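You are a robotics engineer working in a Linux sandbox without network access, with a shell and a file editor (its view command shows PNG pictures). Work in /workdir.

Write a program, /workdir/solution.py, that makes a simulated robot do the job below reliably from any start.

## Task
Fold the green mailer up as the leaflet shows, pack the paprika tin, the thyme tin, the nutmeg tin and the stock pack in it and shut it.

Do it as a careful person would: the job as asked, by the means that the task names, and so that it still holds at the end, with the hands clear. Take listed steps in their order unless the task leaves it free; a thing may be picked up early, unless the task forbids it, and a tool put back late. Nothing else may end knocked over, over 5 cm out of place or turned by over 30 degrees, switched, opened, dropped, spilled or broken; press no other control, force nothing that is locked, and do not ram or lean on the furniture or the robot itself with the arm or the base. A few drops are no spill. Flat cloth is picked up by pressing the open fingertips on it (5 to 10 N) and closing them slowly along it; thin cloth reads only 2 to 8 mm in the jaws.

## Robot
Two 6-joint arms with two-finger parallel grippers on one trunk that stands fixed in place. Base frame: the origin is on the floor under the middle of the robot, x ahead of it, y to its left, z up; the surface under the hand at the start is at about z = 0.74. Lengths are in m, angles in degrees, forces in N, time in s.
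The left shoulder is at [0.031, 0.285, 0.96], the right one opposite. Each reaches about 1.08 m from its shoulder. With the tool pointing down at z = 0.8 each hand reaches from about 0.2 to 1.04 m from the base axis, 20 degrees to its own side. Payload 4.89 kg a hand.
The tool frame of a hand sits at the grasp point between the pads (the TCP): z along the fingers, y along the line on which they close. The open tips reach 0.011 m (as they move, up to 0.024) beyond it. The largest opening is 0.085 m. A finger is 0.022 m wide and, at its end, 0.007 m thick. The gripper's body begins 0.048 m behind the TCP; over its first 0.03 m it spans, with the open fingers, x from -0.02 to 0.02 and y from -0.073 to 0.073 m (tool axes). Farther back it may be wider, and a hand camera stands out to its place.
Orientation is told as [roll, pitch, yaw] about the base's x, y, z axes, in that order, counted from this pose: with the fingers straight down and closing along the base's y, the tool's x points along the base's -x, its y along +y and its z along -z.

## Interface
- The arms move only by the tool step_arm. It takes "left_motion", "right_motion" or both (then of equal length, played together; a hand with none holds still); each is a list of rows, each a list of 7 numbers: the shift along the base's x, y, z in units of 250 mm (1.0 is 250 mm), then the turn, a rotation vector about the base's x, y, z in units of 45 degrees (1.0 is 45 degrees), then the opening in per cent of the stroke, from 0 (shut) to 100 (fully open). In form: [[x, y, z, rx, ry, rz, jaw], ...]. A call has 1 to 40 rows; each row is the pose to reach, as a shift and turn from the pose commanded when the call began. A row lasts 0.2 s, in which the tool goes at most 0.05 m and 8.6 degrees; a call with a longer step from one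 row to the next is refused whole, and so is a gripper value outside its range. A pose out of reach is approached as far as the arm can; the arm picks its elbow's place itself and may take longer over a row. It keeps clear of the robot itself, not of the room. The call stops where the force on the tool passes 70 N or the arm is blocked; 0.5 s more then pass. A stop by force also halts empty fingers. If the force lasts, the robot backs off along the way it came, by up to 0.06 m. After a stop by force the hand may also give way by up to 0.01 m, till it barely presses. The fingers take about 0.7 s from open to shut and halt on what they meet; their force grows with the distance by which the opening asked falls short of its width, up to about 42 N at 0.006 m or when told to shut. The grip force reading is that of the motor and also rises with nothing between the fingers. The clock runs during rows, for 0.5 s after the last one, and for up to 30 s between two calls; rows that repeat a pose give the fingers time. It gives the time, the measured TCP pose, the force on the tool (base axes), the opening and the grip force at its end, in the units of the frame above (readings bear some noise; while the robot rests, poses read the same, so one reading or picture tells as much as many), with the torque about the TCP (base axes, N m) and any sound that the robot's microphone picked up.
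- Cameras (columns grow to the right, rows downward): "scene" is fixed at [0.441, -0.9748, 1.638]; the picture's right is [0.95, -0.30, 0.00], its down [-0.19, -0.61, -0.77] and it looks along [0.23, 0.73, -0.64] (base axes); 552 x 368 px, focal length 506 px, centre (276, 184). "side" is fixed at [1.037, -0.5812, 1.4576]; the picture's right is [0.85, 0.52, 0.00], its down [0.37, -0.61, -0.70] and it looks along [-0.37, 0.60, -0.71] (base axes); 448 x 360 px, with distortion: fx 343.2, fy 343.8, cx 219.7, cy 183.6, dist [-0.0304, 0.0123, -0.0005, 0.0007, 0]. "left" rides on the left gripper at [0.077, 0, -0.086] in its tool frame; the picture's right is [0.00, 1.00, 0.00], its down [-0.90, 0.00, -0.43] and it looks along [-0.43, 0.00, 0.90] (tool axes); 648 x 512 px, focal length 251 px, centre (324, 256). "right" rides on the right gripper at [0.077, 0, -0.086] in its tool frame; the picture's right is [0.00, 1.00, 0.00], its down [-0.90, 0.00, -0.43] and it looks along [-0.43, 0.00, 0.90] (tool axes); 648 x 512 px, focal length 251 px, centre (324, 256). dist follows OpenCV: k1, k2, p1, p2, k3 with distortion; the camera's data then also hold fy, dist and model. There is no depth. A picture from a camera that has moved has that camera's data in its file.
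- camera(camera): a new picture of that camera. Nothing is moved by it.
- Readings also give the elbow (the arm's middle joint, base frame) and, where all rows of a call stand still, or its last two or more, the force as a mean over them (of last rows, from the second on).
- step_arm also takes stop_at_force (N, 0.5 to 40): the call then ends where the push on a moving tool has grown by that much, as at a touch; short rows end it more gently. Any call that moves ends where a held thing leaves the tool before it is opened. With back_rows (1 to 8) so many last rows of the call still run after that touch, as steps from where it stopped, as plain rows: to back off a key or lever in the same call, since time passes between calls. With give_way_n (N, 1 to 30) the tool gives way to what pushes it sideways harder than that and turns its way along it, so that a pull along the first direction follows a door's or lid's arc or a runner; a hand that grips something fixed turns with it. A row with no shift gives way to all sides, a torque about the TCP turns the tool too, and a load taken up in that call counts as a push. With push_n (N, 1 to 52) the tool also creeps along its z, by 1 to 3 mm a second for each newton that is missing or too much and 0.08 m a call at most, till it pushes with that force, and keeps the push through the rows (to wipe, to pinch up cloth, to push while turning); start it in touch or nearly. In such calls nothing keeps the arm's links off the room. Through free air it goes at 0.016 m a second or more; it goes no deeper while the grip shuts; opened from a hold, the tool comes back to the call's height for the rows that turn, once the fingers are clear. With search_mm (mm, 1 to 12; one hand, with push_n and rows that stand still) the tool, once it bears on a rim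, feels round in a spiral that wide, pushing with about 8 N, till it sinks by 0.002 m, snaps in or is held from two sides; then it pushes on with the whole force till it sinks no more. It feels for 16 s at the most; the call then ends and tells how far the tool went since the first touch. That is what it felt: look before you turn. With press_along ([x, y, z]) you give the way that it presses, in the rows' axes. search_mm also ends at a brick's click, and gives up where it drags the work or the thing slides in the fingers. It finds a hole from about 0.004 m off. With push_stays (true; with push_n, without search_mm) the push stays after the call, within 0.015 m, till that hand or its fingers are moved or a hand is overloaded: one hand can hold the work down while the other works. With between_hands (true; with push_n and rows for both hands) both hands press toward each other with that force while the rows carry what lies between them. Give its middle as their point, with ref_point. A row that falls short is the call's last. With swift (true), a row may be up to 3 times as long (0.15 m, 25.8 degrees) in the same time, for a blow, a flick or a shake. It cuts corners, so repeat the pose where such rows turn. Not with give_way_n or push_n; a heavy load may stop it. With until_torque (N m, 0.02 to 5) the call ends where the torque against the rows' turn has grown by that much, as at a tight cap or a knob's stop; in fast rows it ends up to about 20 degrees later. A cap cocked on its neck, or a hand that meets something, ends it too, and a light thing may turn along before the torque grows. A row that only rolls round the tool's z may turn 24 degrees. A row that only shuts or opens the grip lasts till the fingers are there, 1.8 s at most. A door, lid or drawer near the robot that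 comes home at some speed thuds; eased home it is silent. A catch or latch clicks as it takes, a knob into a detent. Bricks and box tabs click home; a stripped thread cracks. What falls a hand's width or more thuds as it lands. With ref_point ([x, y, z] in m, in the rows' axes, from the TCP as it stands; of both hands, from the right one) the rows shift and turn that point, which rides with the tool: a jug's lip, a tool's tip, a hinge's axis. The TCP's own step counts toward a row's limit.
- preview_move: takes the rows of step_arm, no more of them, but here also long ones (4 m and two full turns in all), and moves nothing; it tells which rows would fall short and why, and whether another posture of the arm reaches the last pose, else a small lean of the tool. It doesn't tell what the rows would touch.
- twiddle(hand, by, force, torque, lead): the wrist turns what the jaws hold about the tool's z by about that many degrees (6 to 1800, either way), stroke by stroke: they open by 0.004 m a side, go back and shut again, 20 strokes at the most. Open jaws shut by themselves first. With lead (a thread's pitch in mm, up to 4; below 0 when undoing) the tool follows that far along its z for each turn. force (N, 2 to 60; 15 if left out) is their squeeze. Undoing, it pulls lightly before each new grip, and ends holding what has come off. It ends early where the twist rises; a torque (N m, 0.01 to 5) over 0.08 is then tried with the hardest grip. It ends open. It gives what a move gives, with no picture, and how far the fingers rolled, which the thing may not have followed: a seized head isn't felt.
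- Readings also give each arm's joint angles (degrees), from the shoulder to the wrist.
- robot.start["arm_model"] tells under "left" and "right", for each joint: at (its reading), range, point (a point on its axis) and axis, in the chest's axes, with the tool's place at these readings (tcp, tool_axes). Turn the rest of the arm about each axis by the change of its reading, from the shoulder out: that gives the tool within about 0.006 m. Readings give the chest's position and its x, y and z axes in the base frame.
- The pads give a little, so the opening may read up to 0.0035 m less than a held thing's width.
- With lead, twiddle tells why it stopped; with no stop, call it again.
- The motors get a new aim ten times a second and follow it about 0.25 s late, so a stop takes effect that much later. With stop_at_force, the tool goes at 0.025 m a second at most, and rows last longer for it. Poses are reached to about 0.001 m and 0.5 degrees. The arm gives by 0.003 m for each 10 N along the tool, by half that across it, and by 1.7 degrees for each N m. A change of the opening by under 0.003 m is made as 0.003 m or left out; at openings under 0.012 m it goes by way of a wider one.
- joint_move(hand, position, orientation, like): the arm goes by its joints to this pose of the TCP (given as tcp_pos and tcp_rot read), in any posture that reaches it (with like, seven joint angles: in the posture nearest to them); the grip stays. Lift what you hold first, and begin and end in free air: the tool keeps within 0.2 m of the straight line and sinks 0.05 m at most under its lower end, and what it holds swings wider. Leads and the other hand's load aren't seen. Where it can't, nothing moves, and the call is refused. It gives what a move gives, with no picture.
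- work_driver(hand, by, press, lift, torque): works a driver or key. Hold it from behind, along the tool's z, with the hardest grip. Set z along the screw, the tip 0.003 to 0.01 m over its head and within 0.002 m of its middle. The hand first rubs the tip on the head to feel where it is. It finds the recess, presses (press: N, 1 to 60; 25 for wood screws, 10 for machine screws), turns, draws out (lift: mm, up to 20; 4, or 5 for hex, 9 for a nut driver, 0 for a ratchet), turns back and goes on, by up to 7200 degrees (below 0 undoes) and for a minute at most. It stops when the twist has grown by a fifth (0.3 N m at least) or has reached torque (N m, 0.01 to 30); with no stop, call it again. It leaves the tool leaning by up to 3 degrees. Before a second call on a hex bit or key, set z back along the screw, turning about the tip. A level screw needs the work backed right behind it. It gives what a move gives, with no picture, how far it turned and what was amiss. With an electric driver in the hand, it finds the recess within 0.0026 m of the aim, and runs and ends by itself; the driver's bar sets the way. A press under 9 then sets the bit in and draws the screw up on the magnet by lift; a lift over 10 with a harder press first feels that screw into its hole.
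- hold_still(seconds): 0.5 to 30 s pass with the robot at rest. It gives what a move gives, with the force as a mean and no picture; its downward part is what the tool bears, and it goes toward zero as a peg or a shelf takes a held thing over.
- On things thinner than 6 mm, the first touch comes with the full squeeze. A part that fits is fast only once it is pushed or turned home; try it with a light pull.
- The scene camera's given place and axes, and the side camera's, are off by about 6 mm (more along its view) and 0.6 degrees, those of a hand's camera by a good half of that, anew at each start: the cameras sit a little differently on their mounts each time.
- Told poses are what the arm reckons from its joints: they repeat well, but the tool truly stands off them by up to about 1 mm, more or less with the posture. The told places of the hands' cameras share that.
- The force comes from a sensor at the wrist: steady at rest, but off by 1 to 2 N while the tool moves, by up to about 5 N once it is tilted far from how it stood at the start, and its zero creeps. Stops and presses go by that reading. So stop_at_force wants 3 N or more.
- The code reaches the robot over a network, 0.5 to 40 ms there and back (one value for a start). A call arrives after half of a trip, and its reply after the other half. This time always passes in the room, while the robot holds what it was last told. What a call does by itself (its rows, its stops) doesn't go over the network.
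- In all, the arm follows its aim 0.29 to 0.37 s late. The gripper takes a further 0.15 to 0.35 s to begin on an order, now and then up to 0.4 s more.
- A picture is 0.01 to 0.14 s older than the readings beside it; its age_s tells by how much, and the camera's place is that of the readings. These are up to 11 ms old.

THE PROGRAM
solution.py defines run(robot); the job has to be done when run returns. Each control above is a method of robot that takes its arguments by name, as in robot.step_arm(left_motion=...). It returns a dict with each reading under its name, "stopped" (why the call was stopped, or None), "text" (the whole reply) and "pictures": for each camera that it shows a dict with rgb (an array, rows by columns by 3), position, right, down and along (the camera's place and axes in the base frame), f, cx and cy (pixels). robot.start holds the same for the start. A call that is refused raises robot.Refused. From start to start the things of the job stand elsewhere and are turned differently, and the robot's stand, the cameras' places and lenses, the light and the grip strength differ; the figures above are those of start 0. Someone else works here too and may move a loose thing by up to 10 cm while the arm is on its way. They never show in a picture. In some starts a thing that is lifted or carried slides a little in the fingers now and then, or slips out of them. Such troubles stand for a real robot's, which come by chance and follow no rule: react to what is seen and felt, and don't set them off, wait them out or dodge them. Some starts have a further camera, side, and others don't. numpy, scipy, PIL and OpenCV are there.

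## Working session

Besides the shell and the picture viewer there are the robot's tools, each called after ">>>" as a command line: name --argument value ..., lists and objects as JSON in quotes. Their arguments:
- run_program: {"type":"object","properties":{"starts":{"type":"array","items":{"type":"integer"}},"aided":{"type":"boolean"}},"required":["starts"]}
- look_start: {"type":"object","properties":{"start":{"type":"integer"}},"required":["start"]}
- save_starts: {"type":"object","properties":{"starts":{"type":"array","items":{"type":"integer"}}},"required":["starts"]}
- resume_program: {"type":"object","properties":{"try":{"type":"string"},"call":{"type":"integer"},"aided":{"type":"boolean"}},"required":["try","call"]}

Start 0 reads:
time: 0.0
left_tcp_pos: [0.5303, 0.181, 1.0025]
left_tcp_rot: [0.0, 0.0, 0.0]
left_force: [0.0, 0.0, 0.0]
left_ft_torque: [0.0, 0.0, 0.0]
left_width: 0.0851
left_gripper_force: 0.1
left_joint angles: [12.2, 5.9, 0.0, 104.8, 110.6, 90.0, 12.2]
left_elbow: [0.101, 0.4039, 1.3831]
right_tcp_pos: [0.5425, -0.2717, 1.0643]
right_tcp_rot: [0.0, 0.0, 0.0]
right_force: [0.0, 0.0, 0.0]
right_ft_torque: [0.0, 0.0, 0.0]
right_width: 0.0851
right_gripper_force: 0.0
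right_joint angles: [1.7, 0.4, 0.0, 101.2, 101.6, 90.0, 1.7]
right_elbow: [0.062, -0.4129, 1.385]
chest position: [-0.0001, -0.0001, 0.9598]
chest axes: [[1.0, -0.0002, 0.0], [0.0002, 1.0, 0.0], [0.0, 0.0, 1.0]]
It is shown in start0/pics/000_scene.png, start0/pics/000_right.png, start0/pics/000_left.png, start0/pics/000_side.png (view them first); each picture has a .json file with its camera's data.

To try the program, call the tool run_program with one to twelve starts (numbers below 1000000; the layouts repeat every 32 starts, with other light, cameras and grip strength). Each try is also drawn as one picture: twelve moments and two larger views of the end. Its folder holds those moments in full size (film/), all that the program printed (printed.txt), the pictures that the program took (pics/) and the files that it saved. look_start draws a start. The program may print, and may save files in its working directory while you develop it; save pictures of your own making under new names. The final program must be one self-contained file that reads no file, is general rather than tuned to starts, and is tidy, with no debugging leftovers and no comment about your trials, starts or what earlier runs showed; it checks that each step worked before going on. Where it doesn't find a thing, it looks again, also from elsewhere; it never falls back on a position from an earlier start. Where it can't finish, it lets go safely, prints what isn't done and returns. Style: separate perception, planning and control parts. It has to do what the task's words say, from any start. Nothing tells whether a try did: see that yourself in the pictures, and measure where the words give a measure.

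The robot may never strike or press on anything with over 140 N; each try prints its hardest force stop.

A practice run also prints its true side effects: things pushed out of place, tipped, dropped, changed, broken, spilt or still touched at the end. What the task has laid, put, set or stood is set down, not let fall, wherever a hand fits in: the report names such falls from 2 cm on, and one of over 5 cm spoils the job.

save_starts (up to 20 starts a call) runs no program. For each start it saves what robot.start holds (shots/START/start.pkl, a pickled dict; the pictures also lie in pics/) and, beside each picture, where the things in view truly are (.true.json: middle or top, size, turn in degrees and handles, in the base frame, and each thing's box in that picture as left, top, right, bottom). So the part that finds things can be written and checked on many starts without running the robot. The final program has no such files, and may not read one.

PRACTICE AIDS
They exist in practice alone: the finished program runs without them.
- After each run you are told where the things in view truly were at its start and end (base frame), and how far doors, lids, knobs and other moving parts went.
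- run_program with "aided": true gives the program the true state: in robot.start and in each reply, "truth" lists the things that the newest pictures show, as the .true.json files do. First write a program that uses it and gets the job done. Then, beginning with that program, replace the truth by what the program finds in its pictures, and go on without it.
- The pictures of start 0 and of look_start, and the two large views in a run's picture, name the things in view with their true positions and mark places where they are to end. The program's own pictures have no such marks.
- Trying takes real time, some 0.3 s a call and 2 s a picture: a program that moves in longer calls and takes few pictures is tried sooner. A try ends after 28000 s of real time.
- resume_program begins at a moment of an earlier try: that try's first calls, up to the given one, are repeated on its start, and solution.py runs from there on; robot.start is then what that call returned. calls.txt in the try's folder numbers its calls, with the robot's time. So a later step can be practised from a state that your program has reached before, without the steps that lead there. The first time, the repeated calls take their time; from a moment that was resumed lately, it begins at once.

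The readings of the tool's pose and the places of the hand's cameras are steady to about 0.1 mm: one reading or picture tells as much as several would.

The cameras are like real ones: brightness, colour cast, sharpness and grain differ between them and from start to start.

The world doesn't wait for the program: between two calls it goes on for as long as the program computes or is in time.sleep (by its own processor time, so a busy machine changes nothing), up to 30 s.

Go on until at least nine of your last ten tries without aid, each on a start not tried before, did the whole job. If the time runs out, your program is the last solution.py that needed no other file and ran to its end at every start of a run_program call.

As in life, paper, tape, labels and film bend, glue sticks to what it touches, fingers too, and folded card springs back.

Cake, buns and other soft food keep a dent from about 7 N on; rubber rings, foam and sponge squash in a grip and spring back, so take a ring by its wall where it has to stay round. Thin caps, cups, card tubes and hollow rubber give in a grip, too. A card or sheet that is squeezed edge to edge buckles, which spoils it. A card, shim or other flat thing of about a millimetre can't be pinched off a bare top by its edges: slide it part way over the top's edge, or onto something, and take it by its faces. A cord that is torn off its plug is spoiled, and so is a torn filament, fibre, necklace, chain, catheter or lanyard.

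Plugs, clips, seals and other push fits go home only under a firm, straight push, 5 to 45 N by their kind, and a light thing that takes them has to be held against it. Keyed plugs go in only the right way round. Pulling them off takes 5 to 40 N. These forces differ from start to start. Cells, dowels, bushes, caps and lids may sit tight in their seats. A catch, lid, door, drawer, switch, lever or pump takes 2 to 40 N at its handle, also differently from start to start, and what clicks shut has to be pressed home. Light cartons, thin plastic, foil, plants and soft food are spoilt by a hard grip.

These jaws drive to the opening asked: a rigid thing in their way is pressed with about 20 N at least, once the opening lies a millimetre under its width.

```bash
cd /workdir; ls -laR . | head -60; for f in start0/pics/*.json; do echo $f; cat $f; echo; done; nproc; free -g; python3 --version
```

```text
.:
total 16
drwxr-xr-x  4 agent agent 4096 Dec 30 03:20 .
drwxr-xr-x 22 root  root  4096 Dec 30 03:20 ..
drwxr-xr-x  2 agent agent 4096 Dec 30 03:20 pics
drwxr-xr-x  3 agent agent 4096 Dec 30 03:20 start0

./pics:
total 8
drwxr-xr-x 2 agent agent 4096 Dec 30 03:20 .
drwxr-xr-x 4 agent agent 4096 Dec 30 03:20 ..

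./start0:
total 12
drwxr-xr-x 3 agent agent 4096 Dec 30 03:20 .
drwxr-xr-x 4 agent agent 4096 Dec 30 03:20 ..
drwxr-xr-x 2 agent agent 4096 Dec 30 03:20 pics

./start0/pics:
total 1356
drwxr-xr-x 2 agent agent   4096 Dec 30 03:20 .
drwxr-xr-x 3 agent agent   4096 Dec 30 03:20 ..
-rw-r--r-- 1 agent agent    197 Jan  1  1970 000_left.json
-rw-r--r-- 1 agent agent 390387 Jan  1  1970 000_left.png
-rw-r--r-- 1 agent agent    196 Jan  1  1970 000_right.json
-rw-r--r-- 1 agent agent 416565 Jan  1  1970 000_right.png
-rw-r--r-- 1 agent agent    197 Jan  1  1970 000_scene.json
-rw-r--r-- 1 agent agent 314776 Jan  1  1970 000_scene.png
-rw-r--r-- 1 agent agent    275 Jan  1  1970 000_side.json
-rw-r--r-- 1 agent agent 234779 Jan  1  1970 000_side.png
start0/pics/000_left.json
{"position": [0.4538, 0.1819, 1.0891], "right": [0.0006, 1.0, -0.0007], "down": [0.9023, -0.0003, 0.4311], "along": [0.4311, -0.0009, -0.9023], "f": 251.0, "cx": 324.0, "cy": 256.0, "age_s": 0.029}
start0/pics/000_right.json
{"position": [0.4662, -0.2715, 1.15], "right": [0.0004, 1.0, -0.0006], "down": [0.9023, -0.0002, 0.4312], "along": [0.4312, -0.0008, -0.9023], "f": 251.0, "cx": 324.0, "cy": 256.0, "age_s": 0.029}
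start0/pics/000_scene.json
{"position": [0.441, -0.9748, 1.638], "right": [0.9527, -0.3039, 0.0], "down": [-0.1935, -0.6065, -0.7711], "along": [0.2344, 0.7347, -0.6367], "f": 505.5, "cx": 276.0, "cy": 184.0, "age_s": 0.015}
start0/pics/000_side.json
{"position": [1.037, -0.5812, 1.4576], "right": [0.8533, 0.5214, 0.0], "down": [0.3719, -0.6087, -0.7009], "along": [-0.3654, 0.5981, -0.7133], "f": 343.2, "cx": 219.7, "cy": 183.6, "fy": 343.8, "dist": [-0.0304, 0.0123, -0.0005, 0.0007, 0], "model": "radial", "age_s": 0.04}
2
               total        used        free      shared  buff/cache   available
Mem:               3           0           3           0           0           3
Swap:              0           0           0
Python 3.13.15
```

View /workdir/start0/pics/000_scene.png

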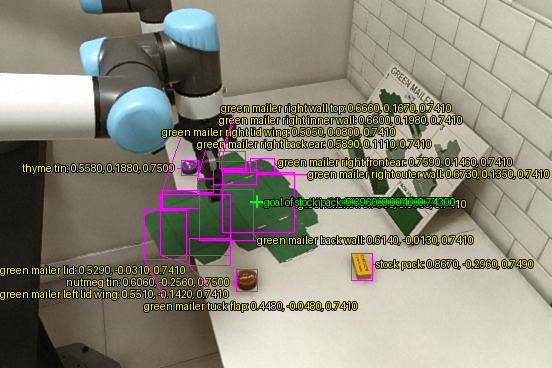

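View /workdir/start0/pics/000_right.png

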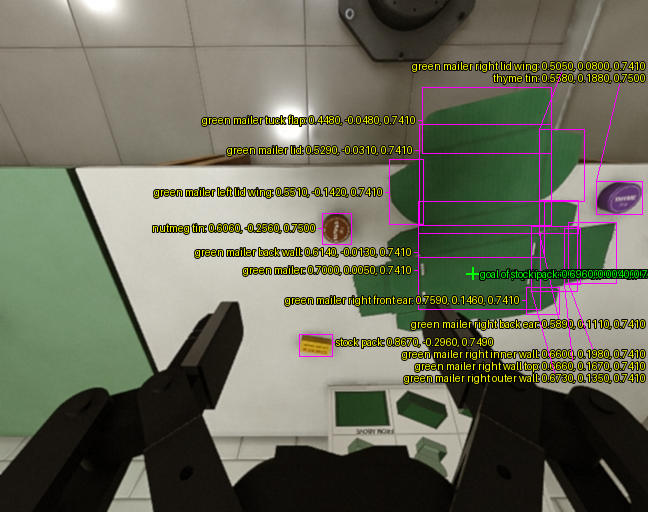

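View /workdir/start0/pics/000_left.png

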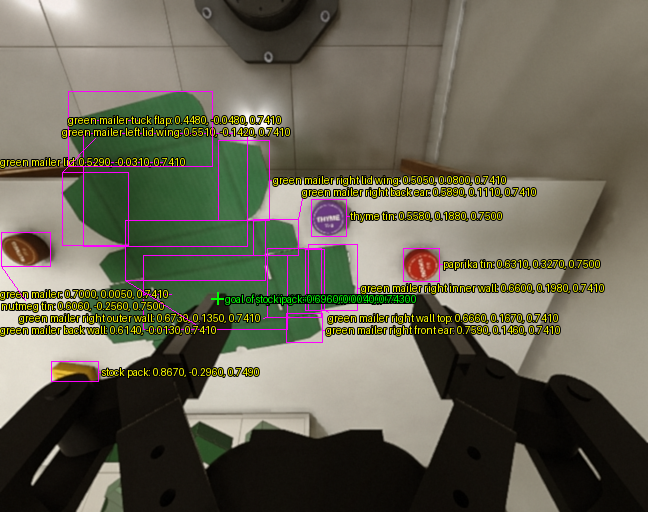

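View /workdir/start0/pics/000_side.png

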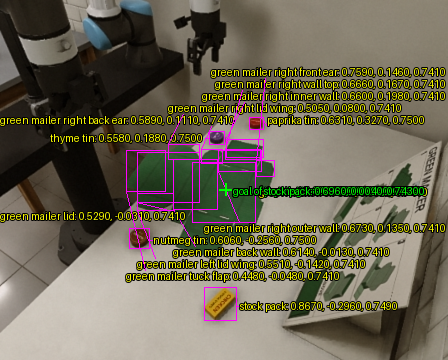

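>>> save_starts --starts '[0,1,2,3,4,5,6,7,8,9,10,11,12,13,14,15]'

```text
shots/0: start.pkl, pics/000_scene.true.json, pics/000_right.true.json, pics/000_left.true.json, pics/000_side.true.json
shots/1: start.pkl, pics/000_scene.true.json, pics/000_right.true.json, pics/000_left.true.json, pics/000_side.true.json
shots/2: start.pkl, pics/000_scene.true.json, pics/000_right.true.json, pics/000_left.true.json, pics/000_side.true.json
shots/3: start.pkl, pics/000_scene.true.json, pics/000_right.true.json, pics/000_left.true.json, pics/000_side.true.json
shots/4: start.pkl, pics/000_scene.true.json, pics/000_right.true.json, pics/000_left.true.json, pics/000_side.true.json
shots/5: start.pkl, pics/000_scene.true.json, pics/000_right.true.json, pics/000_left.true.json, pics/000_side.true.json
shots/6: start.pkl, pics/000_scene.true.json, pics/000_right.true.json, pics/000_left.true.json, pics/000_side.true.json
shots/7: start.pkl, pics/000_scene.true.json, pics/000_right.true.json, pics/000_left.true.json, pics/000_side.true.json
shots/8: start.pkl, pics/000_scene.true.json, pics/000_right.true.json, pics/000_left.true.json, pics/000_side.true.json
shots/9: start.pkl, pics/000_scene.true.json, pics/000_right.true.json, pics/000_left.true.json, pics/000_side.true.json
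shots/10: start.pkl, pics/000_scene.true.json, pics/000_right.true.json, pics/000_left.true.json, pics/000_side.true.json
shots/11: start.pkl, pics/000_scene.true.json, pics/000_right.true.json, pics/000_left.true.json, pics/000_side.true.json
shots/12: start.pkl, pics/000_scene.true.json, pics/000_right.true.json, pics/000_left.true.json, pics/000_side.true.json
shots/13: start.pkl, pics/000_scene.true.json, pics/000_right.true.json, pics/000_left.true.json, pics/000_side.true.json
shots/14: start.pkl, pics/000_scene.true.json, pics/000_right.true.json, pics/000_left.true.json, pics/000_side.true.json
shots/15: start.pkl, pics/000_scene.true.json, pics/000_right.true.json, pics/000_left.true.json, pics/000_side.true.json
```

```bash
cd /workdir; ls shots/0 shots/0/pics; cat shots/0/pics/000_scene.true.json; echo; python3 -c "
import pickle
d=pickle.load(open('shots/0/start.pkl','rb'))
for k,v in d.items():
    if k=='pictures':
        for c,p in v.items(): print(c,{a:(b if a!='rgb' else b.shape) for a,b in p.items()})
    else: print(k,':',v)
"
```

```text
shots/0:
pics
start.pkl

shots/0/pics:
000_left.json
000_left.png
000_left.true.json
000_right.json
000_right.png
000_right.true.json
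000_scene.json
000_scene.png
000_scene.true.json
000_side.json
000_side.png
000_side.true.json
{"time_s": 0.0, "things": [{"name": "green mailer", "centre": [0.7, 0.005, 0.741], "size": [0.206, 0.118, 0.003], "yaw": 102.0, "tilt": 0, "foot_top_z": [0.74, 0.743], "box": [222, 172, 294, 232]}, {"name": "paprika tin", "centre": [0.631, 0.327, 0.75], "size": [0.048, 0.048, 0.02], "yaw": -159.0, "tilt": 0, "foot_top_z": [0.74, 0.76]}, {"name": "green mailer inside", "top": [0.696, 0.004, 0.743], "size": [0.162, 0.091], "yaw": 102.0}, {"name": "thyme tin", "centre": [0.558, 0.188, 0.75], "size": [0.048, 0.048, 0.02], "yaw": 96.0, "tilt": 0, "foot_top_z": [0.74, 0.76], "box": [181, 160, 198, 175]}, {"name": "nutmeg tin", "centre": [0.606, -0.256, 0.75], "size": [0.048, 0.048, 0.02], "yaw": 178.0, "tilt": 0, "foot_top_z": [0.74, 0.76], "box": [236, 269, 257, 291]}, {"name": "stock pack", "centre": [0.867, -0.296, 0.749], "size": [0.064, 0.032, 0.019], "yaw": -102.0, "tilt": 0, "foot_top_z": [0.74, 0.759], "box": [351, 253, 372, 280]}, {"name": "green mailer right back ear", "centre": [0.589, 0.111, 0.741], "handles": [[0.589, 0.132, 0.741]], "moves": "turns", "axis": [0.98, 0.21, 0.0], "pivot": [0.593, 0.085, 0.741], "now": 0.0, "shut_open": [90.0, 0.0], "box": [197, 178, 213, 192]}, {"name": "green mailer right lid wing", "centre": [0.505, 0.08, 0.741], "handles": [[0.489, 0.097, 0.741]], "moves": "turns", "axis": [0.98, 0.21, 0.0], "pivot": [0.512, 0.06, 0.741], "now": 0.0, "shut_open": [90.0, 0.0], "box": [162, 190, 199, 208]}, {"name": "green mailer right inner wall", "centre": [0.66, 0.198, 0.741], "handles": [[0.655, 0.218, 0.741]], "moves": "turns", "axis": [0.98, 0.21, 0.0], "pivot": [0.665, 0.17, 0.741], "now": 0.0, "shut_open": [90.0, 0.0], "box": [219, 151, 245, 168]},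 {"name": "green mailer right wall top", "centre": [0.666, 0.167, 0.741], "moves": "turns", "axis": [0.98, 0.21, 0.0], "pivot": [0.667, 0.163, 0.741], "now": 0.0, "shut_open": [90.0, 0.0], "box": [221, 161, 246, 170]}, {"name": "green mailer right outer wall", "centre": [0.673, 0.135, 0.741], "moves": "turns", "axis": [0.98, 0.21, 0.0], "pivot": [0.679, 0.106, 0.741], "now": -0.0, "shut_open": [90.0, 0.0], "box": [213, 161, 256, 184]}, {"name": "green mailer back wall", "centre": [0.614, -0.013, 0.741], "moves": "turns", "axis": [-0.21, 0.98, 0.0], "pivot": [0.642, -0.007, 0.741], "now": -0.0, "shut_open": [90.0, 0.0], "box": [199, 189, 253, 240]}, {"name": "green mailer lid", "centre": [0.529, -0.031, 0.741], "moves": "turns", "axis": [-0.21, 0.98, 0.0], "pivot": [0.585, -0.019, 0.741], "now": -0.0, "shut_open": [90.0, 0.0], "box": [160, 194, 230, 255]}, {"name": "green mailer left lid wing", "centre": [0.551, -0.142, 0.741], "handles": [[0.543, -0.164, 0.741]], "moves": "turns", "axis": [-0.98, -0.21, 0.0], "pivot": [0.55, -0.12, 0.741], "now": 0.0, "shut_open": [90.0, 0.0], "box": [189, 238, 230, 265]}, {"name": "green mailer right front ear", "centre": [0.759, 0.146, 0.741], "handles": [[0.751, 0.166, 0.741]], "moves": "turns", "axis": [0.98, 0.21, 0.0], "pivot": [0.766, 0.121, 0.741], "now": -0.0, "shut_open": [90.0, 0.0], "box": [250, 158, 274, 172]}, {"name": "green mailer tuck flap", "centre": [0.448, -0.048, 0.741], "handles": [[0.431, -0.051, 0.741]], "moves": "turns", "axis": [-0.21, 0.98, 0.0], "pivot": [0.473, -0.042, 0.741], "now": -0.0, "shut_open": [90.0, 0.0], "box": [144, 210, 186, 259]}]}
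stopped : None
text : time: 0.0
left_tcp_pos: [0.5303, 0.181, 1.0025]
left_tcp_rot: [0.0, 0.0, 0.0]
left_force: [0.0, 0.0, 0.0]
left_ft_torque: [0.0, 0.0, 0.0]
left_width: 0.0851
left_gripper_force: 0.1
left_joint angles: [12.2, 5.9, 0.0, 104.8, 110.6, 90.0, 12.2]
left_elbow: [0.101, 0.4039, 1.3831]
right_tcp_pos: [0.5425, -0.2717, 1.0643]
right_tcp_rot: [0.0, 0.0, 0.0]
right_force: [0.0, 0.0, 0.0]
right_ft_torque: [0.0, 0.0, 0.0]
right_width: 0.0851
right_gripper_force: 0.0
right_joint angles: [1.7, 0.4, 0.0, 101.2, 101.6, 90.0, 1.7]
right_elbow: [0.062, -0.4129, 1.385]
chest position: [-0.0001, -0.0001, 0.9598]
chest axes: [[1.0, -0.0002, 0.0], [0.0002, 1.0, 0.0], [0.0, 0.0, 1.0]]
time : 0.0
left_tcp_pos : [0.5303, 0.181, 1.0025]
left_tcp_rot : [0.0, 0.0, 0.0]
left_force : [0.0, 0.0, 0.0]
left_ft_torque : [0.0, 0.0, 0.0]
left_width : 0.0851
left_gripper_force : 0.1
left_joint angles : [12.2, 5.9, 0.0, 104.8, 110.6, 90.0, 12.2]
left_elbow : [0.101, 0.4039, 1.3831]
right_tcp_pos : [0.5425, -0.2717, 1.0643]
right_tcp_rot : [0.0, 0.0, 0.0]
right_force : [0.0, 0.0, 0.0]
right_ft_torque : [0.0, 0.0, 0.0]
right_width : 0.0851
right_gripper_force : 0.0
right_joint angles : [1.7, 0.4, 0.0, 101.2, 101.6, 90.0, 1.7]
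right_elbow : [0.062, -0.4129, 1.385]
chest position : [-0.0001, -0.0001, 0.9598]
chest axes : [[1.0, -0.0002, 0.0], [0.0002, 1.0, 0.0], [0.0, 0.0, 1.0]]
scene {'position': array([ 0.441 , -0.9748,  1.638 ]), 'right': array([ 0.9527, -0.3039,  0.    ]), 'down': array([-0.1935, -0.6065, -0.7711]), 'along': array([ 0.2344,  0.7347, -0.6367]), 'f': 505.5, 'cx': 276.0, 'cy': 184.0, 'age_s': 0.015, 'rgb': (368, 552, 3)}
right {'position': array([ 0.4662, -0.2715,  1.15  ]), 'right': array([ 4.e-04,  1.e+00, -6.e-04]), 'down': array([ 9.023e-01, -2.000e-04,  4.312e-01]), 'along': array([ 4.312e-01, -8.000e-04, -9.023e-01]), 'f': 251.0, 'cx': 324.0, 'cy': 256.0, 'age_s': 0.029, 'rgb': (512, 648, 3)}
left {'position': array([0.4538, 0.1819, 1.0891]), 'right': array([ 6.e-04,  1.e+00, -7.e-04]), 'down': array([ 9.023e-01, -3.000e-04,  4.311e-01]), 'along': array([ 4.311e-01, -9.000e-04, -9.023e-01]), 'f': 251.0, 'cx': 324.0, 'cy': 256.0, 'age_s': 0.029, 'rgb': (512, 648, 3)}
side {'position': array([ 1.037 , -0.5812,  1.4576]), 'right': array([0.8533, 0.5214, 0.    ]), 'down': array([ 0.3719, -0.6087, -0.7009]), 'along': array([-0.3654,  0.5981, -0.7133]), 'f': 343.2, 'cx': 219.7, 'cy': 183.6, 'fy': 343.8, 'dist': array([-0.0304,  0.0123, -0.0005,  0.0007,  0.    ]), 'model': 'radial', 'age_s': 0.04, 'rgb': (360, 448, 3)}
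arm_model : {'left': {'at': [12.2, 5.85, 0.0, 104.78, 110.65, 89.99, 12.18], 'range': [[-170.0, 170.0], [-95.0, 112.0], [0.0, 0.0], [2.0, 164.0], [-66.0, 273.0], [-170.0, 170.0], [-175.0, 175.0]], 'point': [[0.06, 0.42, 0.0], [0.0309, 0.2851, 0.0], [0.0309, 0.2851, 0.0], [0.1009, 0.404, 0.4228], [0.4595, 0.3265, 0.2846], [0.4326, 0.2024, 0.2846], [0.5304, 0.1812, 0.1847]], 'axis': [[0.0, 0.0, -1.0], [0.2113, 0.9774, 0.0], [0.0, 0.0, 0.0], [0.2113, 0.9774, 0.0], [-0.2113, -0.9774, 0.0], [0.9774, -0.2113, 0.0002], [-0.0002, 0.0002, 1.0]], 'slides': [False, False, False, False, False, False, False], 'tcp': [0.5304, 0.1812, 0.0426], 'tool_axes': [[-1.0, 0.0003, -0.0002], [0.0003, 1.0, -0.0002], [0.0002, -0.0002, -1.0]]}, 'right': {'at': [1.68, 0.36, 0.0, 101.2, 101.57, 89.99, 1.68], 'range': [[-170.0, 170.0], [-95.0, 112.0], [0.0, 0.0], [2.0, 164.0], [-66.0, 273.0], [-170.0, 170.0], [-175.0, 175.0]], 'point': [[0.06, -0.42, 0.0], [0.056, -0.2821, 0.0], [0.056, -0.2821, 0.0], [0.0625, -0.4129, 0.425], [0.4463, -0.4017, 0.3464], [0.4426, -0.2748, 0.3464], [0.5426, -0.2718, 0.2464]], 'axis': [[0.0, 0.0, 1.0], [-0.0292, 0.9996, 0.0], [0.0, 0.0, 0.0], [-0.0292, 0.9996, 0.0], [0.0292, -0.9996, 0.0], [-0.9996, -0.0292, -0.0002], [0.0002, 0.0002, -1.0]], 'slides': [False, False, False, False, False, False, False], 'tcp': [0.5426, -0.2718, 0.1044], 'tool_axes': [[-1.0, 0.0, -0.0002], [0.0, 1.0, 0.0002], [0.0002, 0.0002, -1.0]]}}
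```

```bash
cd /workdir; python3 -c "
import pickle,cv2,numpy as np
ims=[]
for s in range(16):
    d=pickle.load(open(f'shots/{s}/start.pkl','rb'))
    print(s,list(d['pictures']),[p['rgb'].shape for p in d['pictures'].values()], d['left_tcp_pos'],d['right_tcp_pos'],d['pictures']['scene']['position'])
    ims.append(cv2.resize(d['pictures']['scene']['rgb'][...,::-1],(480,320)))
cv2.imwrite('pics/all_scene.png',np.vstack([np.hstack(ims[i*4:i*4+4]) for i in range(4)]))
"; pip list 2>/dev/null
```

```text
0 ['scene', 'right', 'left', 'side'] [(368, 552, 3), (512, 648, 3), (512, 648, 3), (360, 448, 3)] [0.5303, 0.181, 1.0025] [0.5425, -0.2717, 1.0643] [ 0.441  -0.9748  1.638 ]
1 ['scene', 'right', 'left', 'side'] [(368, 552, 3), (512, 648, 3), (512, 648, 3), (360, 448, 3)] [0.607, 0.2104, 1.0515] [0.6616, -0.2716, 1.0045] [ 1.0769 -0.6407  1.4953]
2 ['scene', 'right', 'left', 'side'] [(368, 552, 3), (512, 648, 3), (512, 648, 3), (360, 448, 3)] [0.5695, 0.3106, 1.0116] [0.6804, -0.3075, 1.0048] [ 1.0656 -0.6522  1.4405]
3 ['scene', 'right', 'left', 'side'] [(368, 552, 3), (512, 648, 3), (512, 648, 3), (360, 448, 3)] [0.56, 0.2929, 1.0007] [0.5783, -0.1718, 1.0058] [ 0.3055 -0.6122  1.3997]
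4 ['scene', 'right', 'left', 'side'] [(368, 552, 3), (512, 648, 3), (512, 648, 3), (360, 448, 3)] [0.5081, 0.3188, 1.0051] [0.7074, -0.1927, 0.9734] [1.0297 0.6123 1.4637]
5 ['scene', 'right', 'left', 'side'] [(368, 552, 3), (512, 648, 3), (512, 648, 3), (360, 448, 3)] [0.567, 0.1975, 1.0752] [0.5123, -0.227, 1.0531] [ 0.5303 -0.9923  1.677 ]
6 ['scene', 'right', 'left', 'side'] [(368, 552, 3), (512, 648, 3), (512, 648, 3), (360, 448, 3)] [0.6888, 0.3116, 1.0508] [0.5375, -0.32, 1.0249] [ 0.6315 -0.5492  1.5681]
7 ['scene', 'right', 'left', 'side'] [(368, 552, 3), (512, 648, 3), (512, 648, 3), (360, 448, 3)] [0.5196, 0.2103, 1.0677] [0.6692, -0.3175, 1.037] [ 0.9327 -0.9517  1.6291]
8 ['scene', 'right', 'left', 'side'] [(368, 552, 3), (512, 648, 3), (512, 648, 3), (360, 448, 3)] [0.687, 0.3647, 1.0543] [0.5403, -0.148, 1.0818] [ 0.6925 -0.738   1.3724]
9 ['scene', 'right', 'left', 'side'] [(368, 552, 3), (512, 648, 3), (512, 648, 3), (360, 448, 3)] [0.5697, 0.337, 0.9753] [0.532, -0.1758, 1.013] [ 0.5611 -0.4639  1.5843]
10 ['scene', 'right', 'left', 'side'] [(368, 552, 3), (512, 648, 3), (512, 648, 3), (360, 448, 3)] [0.5874, 0.193, 1.0172] [0.7085, -0.3725, 1.0308] [1.0462 0.4618 1.654 ]
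11 ['scene', 'right', 'left', 'side'] [(368, 552, 3), (512, 648, 3), (512, 648, 3), (360, 448, 3)] [0.7184, 0.2733, 0.9795] [0.6323, -0.277, 1.0551] [-0.3163 -1.012   1.7699]
12 ['scene', 'right', 'left', 'side'] [(368, 552, 3), (512, 648, 3), (512, 648, 3), (360, 448, 3)] [0.5769, 0.49, 0.9738] [0.5577, -0.0549, 1.0416] [ 0.9089 -0.42    1.5216]
13 ['scene', 'right', 'left', 'side'] [(368, 552, 3), (512, 648, 3), (512, 648, 3), (360, 448, 3)] [0.5447, 0.1342, 1.0656] [0.5123, -0.2271, 1.0699] [ 0.527  -0.8025  1.3628]
14 ['scene', 'right', 'left', 'side'] [(368, 552, 3), (512, 648, 3), (512, 648, 3), (360, 448, 3)] [0.6756, 0.2862, 0.9839] [0.6654, -0.2299, 1.0368] [ 0.9377 -0.6331  1.453 ]
15 ['scene', 'right', 'left', 'side'] [(368, 552, 3), (512, 648, 3), (512, 648, 3), (360, 448, 3)] [0.5287, 0.1883, 1.064] [0.6618, -0.4046, 1.0643] [0.6243 0.4928 1.575 ]
```

View /workdir/pics/all_scene.png

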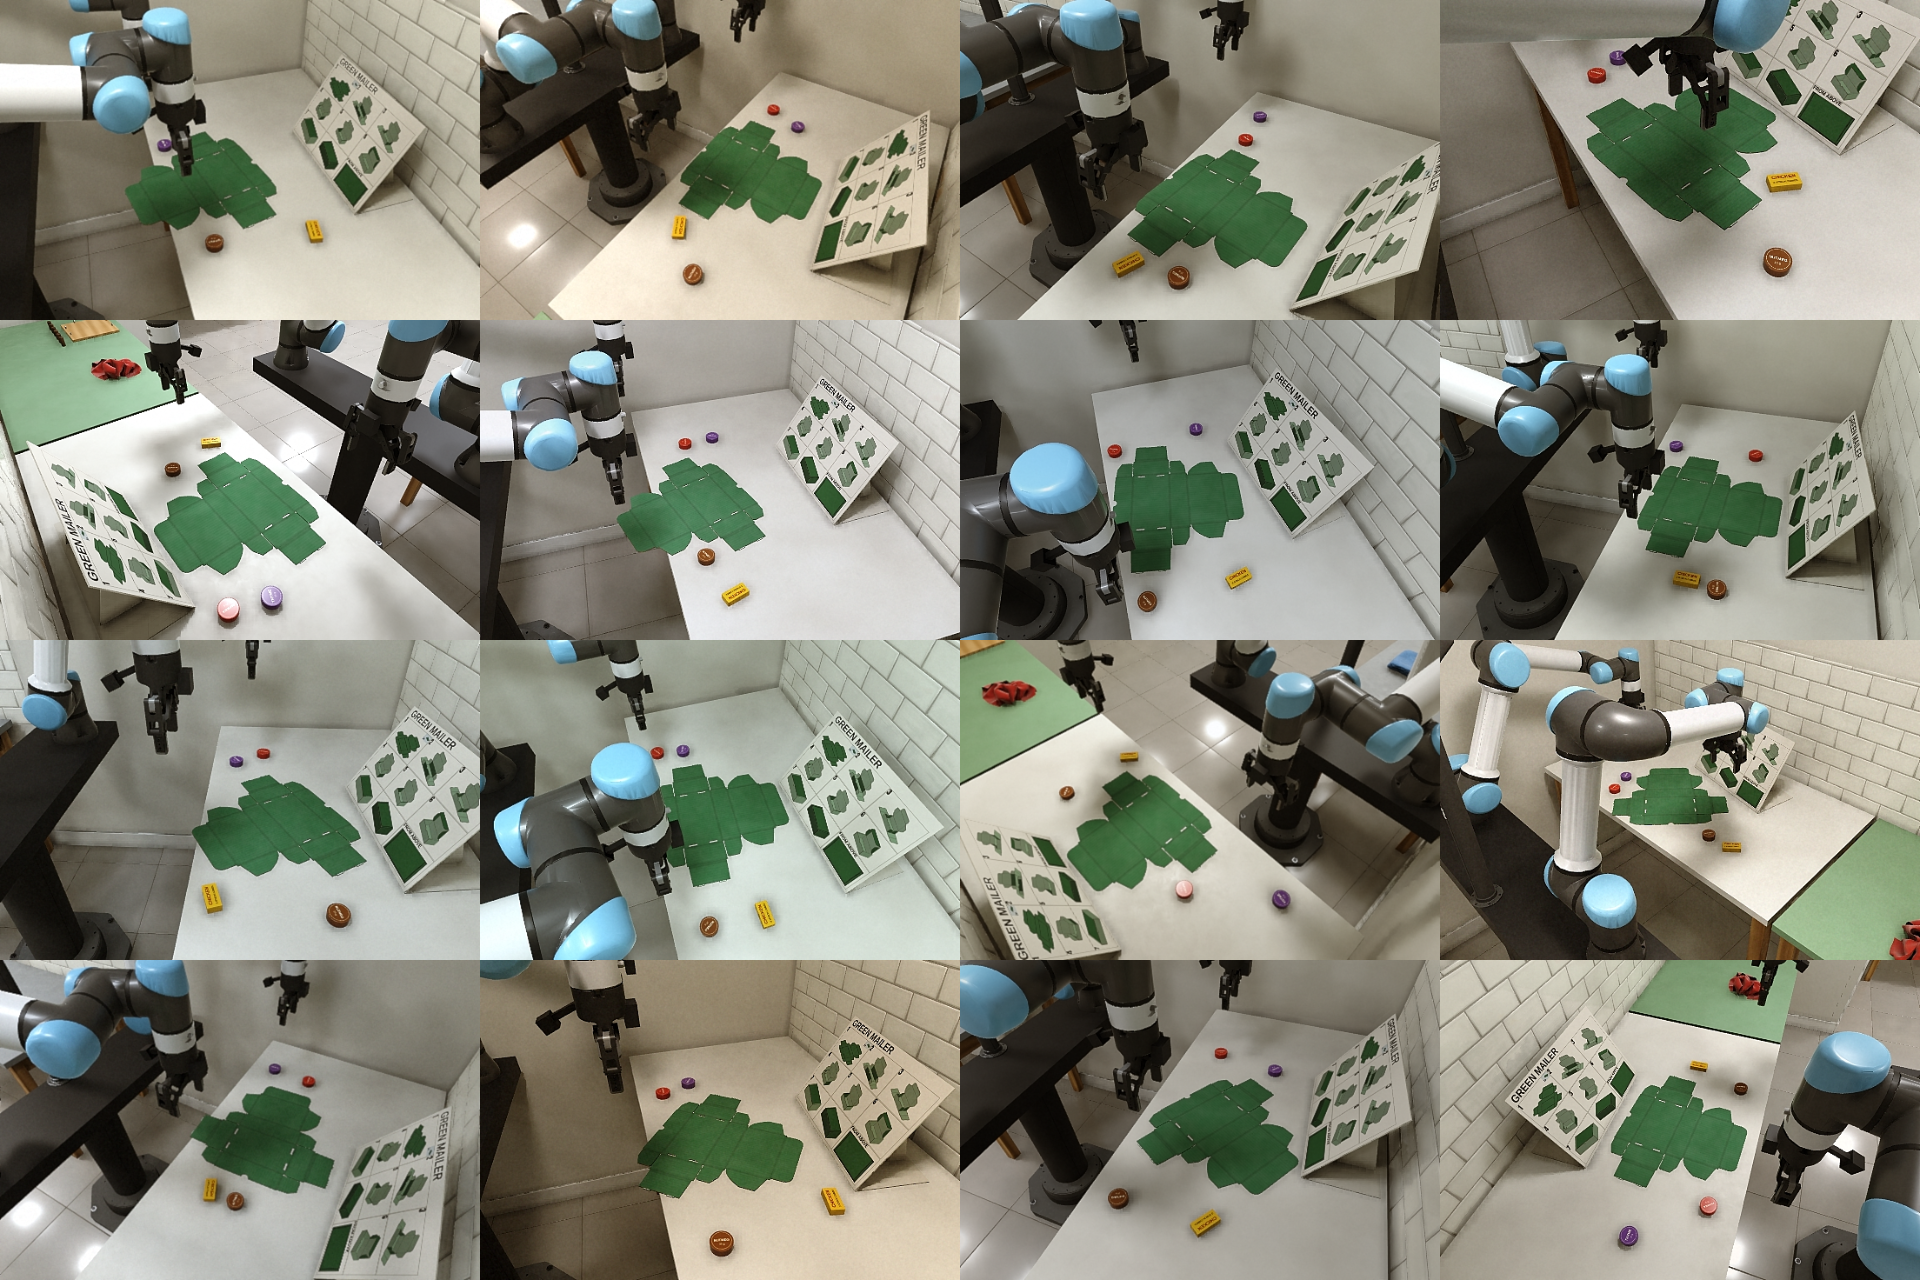

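>>> save_starts --starts '[16,17,18,19,20,21,22,23,24,25,26,27,28,29,30,31]'

```text
shots/16: start.pkl, pics/000_scene.true.json, pics/000_right.true.json, pics/000_left.true.json, pics/000_side.true.json
shots/17: start.pkl, pics/000_scene.true.json, pics/000_right.true.json, pics/000_left.true.json, pics/000_side.true.json
shots/18: start.pkl, pics/000_scene.true.json, pics/000_right.true.json, pics/000_left.true.json, pics/000_side.true.json
shots/19: start.pkl, pics/000_scene.true.json, pics/000_right.true.json, pics/000_left.true.json, pics/000_side.true.json
shots/20: start.pkl, pics/000_scene.true.json, pics/000_right.true.json, pics/000_left.true.json, pics/000_side.true.json
shots/21: start.pkl, pics/000_scene.true.json, pics/000_right.true.json, pics/000_left.true.json, pics/000_side.true.json
shots/22: start.pkl, pics/000_scene.true.json, pics/000_right.true.json, pics/000_left.true.json, pics/000_side.true.json
shots/23: start.pkl, pics/000_scene.true.json, pics/000_right.true.json, pics/000_left.true.json, pics/000_side.true.json
shots/24: start.pkl, pics/000_scene.true.json, pics/000_right.true.json, pics/000_left.true.json, pics/000_side.true.json
shots/25: start.pkl, pics/000_scene.true.json, pics/000_right.true.json, pics/000_left.true.json, pics/000_side.true.json
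shots/26: start.pkl, pics/000_scene.true.json, pics/000_right.true.json, pics/000_left.true.json, pics/000_side.true.json
shots/27: start.pkl, pics/000_scene.true.json, pics/000_right.true.json, pics/000_left.true.json, pics/000_side.true.json
shots/28: start.pkl, pics/000_scene.true.json, pics/000_right.true.json, pics/000_left.true.json, pics/000_side.true.json
shots/29: start.pkl, pics/000_scene.true.json, pics/000_right.true.json, pics/000_left.true.json, pics/000_side.true.json
shots/30: start.pkl, pics/000_scene.true.json, pics/000_right.true.json, pics/000_left.true.json, pics/000_side.true.json
shots/31: start.pkl, pics/000_scene.true.json, pics/000_right.true.json, pics/000_left.true.json, pics/000_side.true.json
```

```bash
cd /workdir; cat > truth_tab.py <<'E'
import json,glob,numpy as np,pickle
def load(s):
    T={}
    for f in glob.glob(f'shots/{s}/pics/*.true.json'):
        for t in json.load(open(f))['things']: T[t['name']]=t
    return T
if __name__=='__main__':
  names=set()
  for s in range(32):
    T=load(s); names|=set(T)
    m=T['green mailer']
    print(s,m['centre'],m['size'],m['yaw'],T['green mailer inside']['size'],'|',*[ (n[:3],T[n]['centre'][:2],T[n]['size'] if s<0 else T[n]['yaw']) for n in ['paprika tin','thyme tin','nutmeg tin','stock pack'] if n in T])
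  print(names)
  print({tuple(load(s)[n]['size']) for s in range(32) for n in ['paprika tin','thyme tin','nutmeg tin','stock pack'] if n in load(s)})
E
python3 truth_tab.py
```

```text
0 [0.7, 0.005, 0.741] [0.206, 0.118, 0.003] 102.0 [0.162, 0.091] | ('pap', [0.631, 0.327], -159.0) ('thy', [0.558, 0.188], 96.0) ('nut', [0.606, -0.256], 178.0) ('sto', [0.867, -0.296], -102.0)
1 [0.731, -0.042, 0.741] [0.206, 0.118, 0.003] -88.0 [0.162, 0.091] | ('pap', [0.719, 0.277], 165.0) ('thy', [0.839, 0.236], -32.0) ('nut', [0.852, -0.417], 97.0) ('sto', [0.741, -0.332], -59.0)
2 [0.682, -0.027, 0.741] [0.206, 0.118, 0.003] -97.0 [0.162, 0.091] | ('pap', [0.677, 0.262], 154.0) ('thy', [0.657, 0.419], 49.0) ('nut', [0.783, -0.282], 177.0) ('sto', [0.667, -0.312], -114.0)
3 [0.623, -0.003, 0.741] [0.206, 0.118, 0.003] -78.0 [0.162, 0.091] | ('pap', [0.607, 0.338], 129.0) ('thy', [0.691, 0.388], 69.0) ('nut', [0.655, -0.339], -47.0) ('sto', [0.785, -0.2], -22.0)
4 [0.627, 0.096, 0.741] [0.206, 0.118, 0.003] -88.0 [0.162, 0.091] | ('pap', [0.867, 0.326], 2.0) ('thy', [0.773, 0.357], -110.0) ('nut', [0.766, -0.143], -32.0) ('sto', [0.601, -0.192], 155.0)
5 [0.779, 0.006, 0.741] [0.206, 0.118, 0.003] 106.0 [0.162, 0.091] | ('pap', [0.771, 0.311], -101.0) ('thy', [0.877, 0.32], 158.0) ('nut', [0.707, -0.227], -64.0) ('sto', [0.746, -0.365], -163.0)
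6 [0.636, -0.02, 0.741] [0.206, 0.118, 0.003] -102.0 [0.162, 0.091] | ('pap', [0.558, 0.21], -25.0) ('thy', [0.858, 0.229], -97.0) ('nut', [0.565, -0.318], -62.0) ('sto', [0.809, -0.329], 10.0)
7 [0.681, 0.026, 0.741] [0.206, 0.118, 0.003] -91.0 [0.162, 0.091] | ('pap', [0.855, 0.3], 45.0) ('thy', [0.575, 0.287], 45.0) ('nut', [0.837, -0.286], -82.0) ('sto', [0.758, -0.273], 1.0)
8 [0.822, 0.058, 0.741] [0.206, 0.118, 0.003] 121.0 [0.162, 0.091] | ('pap', [0.735, 0.408], 167.0) ('thy', [0.641, 0.346], -54.0) ('nut', [0.883, -0.275], -74.0) ('sto', [0.619, -0.242], 108.0)
9 [0.667, 0.089, 0.741] [0.206, 0.118, 0.003] -95.0 [0.162, 0.091] | ('pap', [0.6, 0.404], 120.0) ('thy', [0.693, 0.385], 71.0) ('nut', [0.603, -0.247], -148.0) ('sto', [0.75, -0.261], 89.0)
10 [0.72, -0.1, 0.741] [0.206, 0.118, 0.003] -89.0 [0.162, 0.091] | ('pap', [0.82, 0.151], 67.0) ('thy', [0.646, 0.351], -100.0) ('nut', [0.881, -0.372], -138.0) ('sto', [0.629, -0.368], 143.0)
11 [0.653, -0.005, 0.741] [0.206, 0.118, 0.003] -43.0 [0.162, 0.091] | ('pap', [0.566, 0.235], 12.0) ('thy', [0.659, 0.274], -149.0) ('nut', [0.617, -0.239], -36.0) ('sto', [0.626, -0.338], -48.0)
12 [0.672, 0.103, 0.741] [0.206, 0.118, 0.003] 4.0 [0.162, 0.091] | ('pap', [0.698, 0.46], 98.0) ('thy', [0.555, 0.469], -172.0) ('nut', [0.697, -0.096], 103.0) ('sto', [0.618, -0.099], -64.0)
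13 [0.696, -0.03, 0.741] [0.206, 0.118, 0.003] -128.0 [0.162, 0.091] | ('pap', [0.641, 0.216], -92.0) ('thy', [0.735, 0.257], -122.0) ('nut', [0.656, -0.389], -13.0) ('sto', [0.926, -0.356], 78.0)
14 [0.71, 0.018, 0.741] [0.206, 0.118, 0.003] -121.0 [0.162, 0.091] | ('pap', [0.64, 0.329], 25.0) ('thy', [0.848, 0.297], -127.0) ('nut', [0.601, -0.328], -151.0) ('sto', [0.819, -0.312], -124.0)
15 [0.884, -0.062, 0.741] [0.206, 0.118, 0.003] 88.0 [0.162, 0.091] | ('pap', [0.651, 0.161], 42.0) ('thy', [0.824, 0.307], -87.0) ('nut', [0.661, -0.302], -165.0) ('sto', [0.839, -0.365], 4.0)
16 [0.75, -0.039, 0.741] [0.206, 0.118, 0.003] 15.0 [0.162, 0.091] | ('pap', [0.915, 0.162], 108.0) ('thy', [0.612, 0.285], 76.0) ('nut', [0.892, -0.274], -43.0) ('sto', [0.654, -0.374], 112.0)
17 [0.695, -0.025, 0.741] [0.206, 0.118, 0.003] -58.0 [0.162, 0.091] | ('pap', [0.671, 0.335], 65.0) ('thy', [0.944, 0.266], 47.0) ('nut', [0.903, -0.204], -68.0) ('sto', [0.651, -0.399], 140.0)
18 [0.639, -0.095, 0.741] [0.206, 0.118, 0.003] -111.0 [0.162, 0.091] | ('pap', [0.527, 0.168], 165.0) ('thy', [0.728, 0.283], 7.0) ('nut', [0.692, -0.376], -46.0) ('sto', [0.523, -0.368], -113.0)
19 [0.665, 0.111, 0.741] [0.206, 0.118, 0.003] -133.0 [0.162, 0.091] | ('pap', [0.556, 0.296], 98.0) ('thy', [0.74, 0.396], -78.0) ('nut', [0.546, -0.263], 112.0) ('sto', [0.688, -0.341], 154.0)
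20 [0.832, 0.029, 0.741] [0.206, 0.118, 0.003] 49.0 [0.162, 0.091] | ('pap', [0.683, 0.393], -156.0) ('thy', [0.861, 0.284], -82.0) ('nut', [0.797, -0.22], 45.0) ('sto', [0.649, -0.065], 42.0)
21 [0.677, 0.004, 0.741] [0.206, 0.118, 0.003] -98.0 [0.162, 0.091] | ('pap', [0.828, 0.245], 111.0) ('thy', [0.681, 0.337], -35.0) ('nut', [0.65, -0.311], -119.0) ('sto', [0.779, -0.274], 49.0)
22 [0.629, 0.124, 0.741] [0.206, 0.118, 0.003] -74.0 [0.162, 0.091] | ('pap', [0.527, 0.406], -158.0) ('thy', [0.598, 0.5], -138.0) ('nut', [0.52, -0.163], 92.0) ('sto', [0.611, -0.261], -139.0)
23 [0.738, 0.135, 0.741] [0.206, 0.118, 0.003] -69.0 [0.162, 0.091] | ('pap', [0.63, 0.438], 107.0) ('thy', [0.596, 0.348], -169.0) ('nut', [0.784, -0.256], 37.0) ('sto', [0.843, -0.163], -139.0)
24 [0.712, -0.012, 0.741] [0.206, 0.118, 0.003] -44.0 [0.162, 0.091] | ('pap', [0.68, 0.285], -154.0) ('thy', [0.586, 0.322], 114.0) ('nut', [0.823, -0.255], 165.0) ('sto', [0.829, -0.346], 118.0)
25 [0.698, 0.113, 0.741] [0.206, 0.118, 0.003] -114.0 [0.162, 0.091] | ('pap', [0.624, 0.322], -74.0) ('thy', [0.715, 0.474], 24.0) ('nut', [0.736, -0.162], -67.0) ('sto', [0.86, -0.179], 56.0)
26 [0.677, -0.031, 0.741] [0.206, 0.118, 0.003] -89.0 [0.162, 0.091] | ('pap', [0.725, 0.327], 27.0) ('thy', [0.554, 0.154], 4.0) ('nut', [0.627, -0.347], -33.0) ('sto', [0.586, -0.257], 14.0)
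27 [0.692, -0.056, 0.741] [0.206, 0.118, 0.003] -122.0 [0.162, 0.091] | ('pap', [0.691, 0.349], -130.0) ('thy', [0.723, 0.206], -155.0) ('nut', [0.684, -0.345], -128.0) ('sto', [0.728, -0.432], 176.0)
28 [0.756, -0.096, 0.741] [0.206, 0.118, 0.003] -72.0 [0.162, 0.091] | ('pap', [0.76, 0.239], -69.0) ('thy', [0.862, 0.311], -108.0) ('nut', [0.716, -0.344], 36.0) ('sto', [0.959, -0.276], 94.0)
29 [0.718, -0.006, 0.741] [0.206, 0.118, 0.003] -94.0 [0.162, 0.091] | ('pap', [0.683, 0.317], -47.0) ('thy', [0.849, 0.228], -98.0) ('nut', [0.87, -0.291], 50.0) ('sto', [0.725, -0.318], 93.0)
30 [0.737, 0.07, 0.741] [0.206, 0.118, 0.003] -87.0 [0.162, 0.091] | ('pap', [0.69, 0.374], 116.0) ('thy', [0.881, 0.312], -131.0) ('nut', [0.9, -0.347], 127.0) ('sto', [0.641, -0.396], -160.0)
31 [0.688, -0.057, 0.741] [0.206, 0.118, 0.003] -104.0 [0.162, 0.091] | ('pap', [0.848, 0.23], -159.0) ('thy', [0.684, 0.354], -47.0) ('nut', [0.745, -0.301], 89.0) ('sto', [0.829, -0.36], 7.0)
{'green mailer right lid wing', 'green mailer right inner wall', 'paprika tin', 'green mailer', 'green mailer left back ear', 'green mailer right wall top', 'green mailer front wall', 'thyme tin', 'green mailer lid', 'green mailer inside', 'green mailer left front ear', 'nutmeg tin', 'green mailer left lid wing', 'green mailer left wall top', 'green mailer right front ear', 'green mailer left outer wall', 'green mailer right back ear', 'green mailer left inner wall', 'green mailer tuck flap', 'green mailer back wall', 'stock pack', 'green mailer right outer wall'}
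{(0.064, 0.032, 0.019), (0.048, 0.048, 0.02)}
```

```bash
cd /workdir; cat > base.py <<'E'
import numpy as np, cv2, time, pickle
from scipy.spatial.transform import Rotation as Rot, Slerp
R0=np.diag([-1.,1,-1])
def rpy(r,p,y): return Rot.from_euler('xyz',[r,p,y],degrees=True).as_matrix()@R0
class Arms:
    def __init__(s,robot):
        s.r=robot; s.last=robot.start
        s.p={h:np.array(robot.start[h+'_tcp_pos']) for h in('left','right')}
        s.R={h:rpy(*robot.start[h+'_tcp_rot']) for h in('left','right')}
        s.j={h:min(100,robot.start[h+'_width']/0.085*100) for h in('left','right')}
    def move(s,h,p=None,R=None,j=None,v=0.04,**kw):
        p=s.p[h] if p is None else np.array(p,float); R=s.R[h] if R is None else R; j=s.j[h] if j is None else j
        d=p-s.p[h]; rv=Rot.from_matrix(R@s.R[h].T).as_rotvec(degrees=True)
        n=int(max(1,np.ceil(np.linalg.norm(d)/v),np.ceil(np.linalg.norm(rv)/8)))
        rows=[[*(d*k/n/0.25),*(rv*k/n/45),j] for k in range(1,n+1)]
        r=s.r.step_arm(**{h+'_motion':[[float(x) for x in row] for row in rows]},**kw)
        s.last=r; s.p[h]=p; s.R[h]=R; s.j[h]=j
        if r['stopped']:
            print('stopped',r['stopped']); s.p[h]=np.array(r[h+'_tcp_pos']); s.R[h]=rpy(*r[h+'_tcp_rot'])
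        return r
E
cat base.py > solution.py; cat >> solution.py <<'E'
def run(robot):
    import os,sys
    print(os.getcwd(),os.listdir('.'),sys.version, os.path.exists('/workdir/base.py'))
    print([x for x in dir(robot) if not x.startswith('_')])
    A=Arms(robot)
    A.move('right',[0.55,-0.4,1.1])
    r=A.move('left',[0.80,0.1,1.05],rpy(0,-50,0))
    print(r['text'], r['pictures'].keys())
    robot.camera(camera='left')
    r=A.move('left',[0.92,0.1,1.08],rpy(0,-50,0))
    robot.camera(camera='left')
    r=A.move('left',[0.70,0.0,0.98],rpy(0,20,0))
    r=robot.camera(camera='left')
    print(r['text'])
    r=A.move('left',[0.70,0.1,0.86],rpy(0,10,0))
    robot.camera(camera='left')
E
```

```text
(no output)
```

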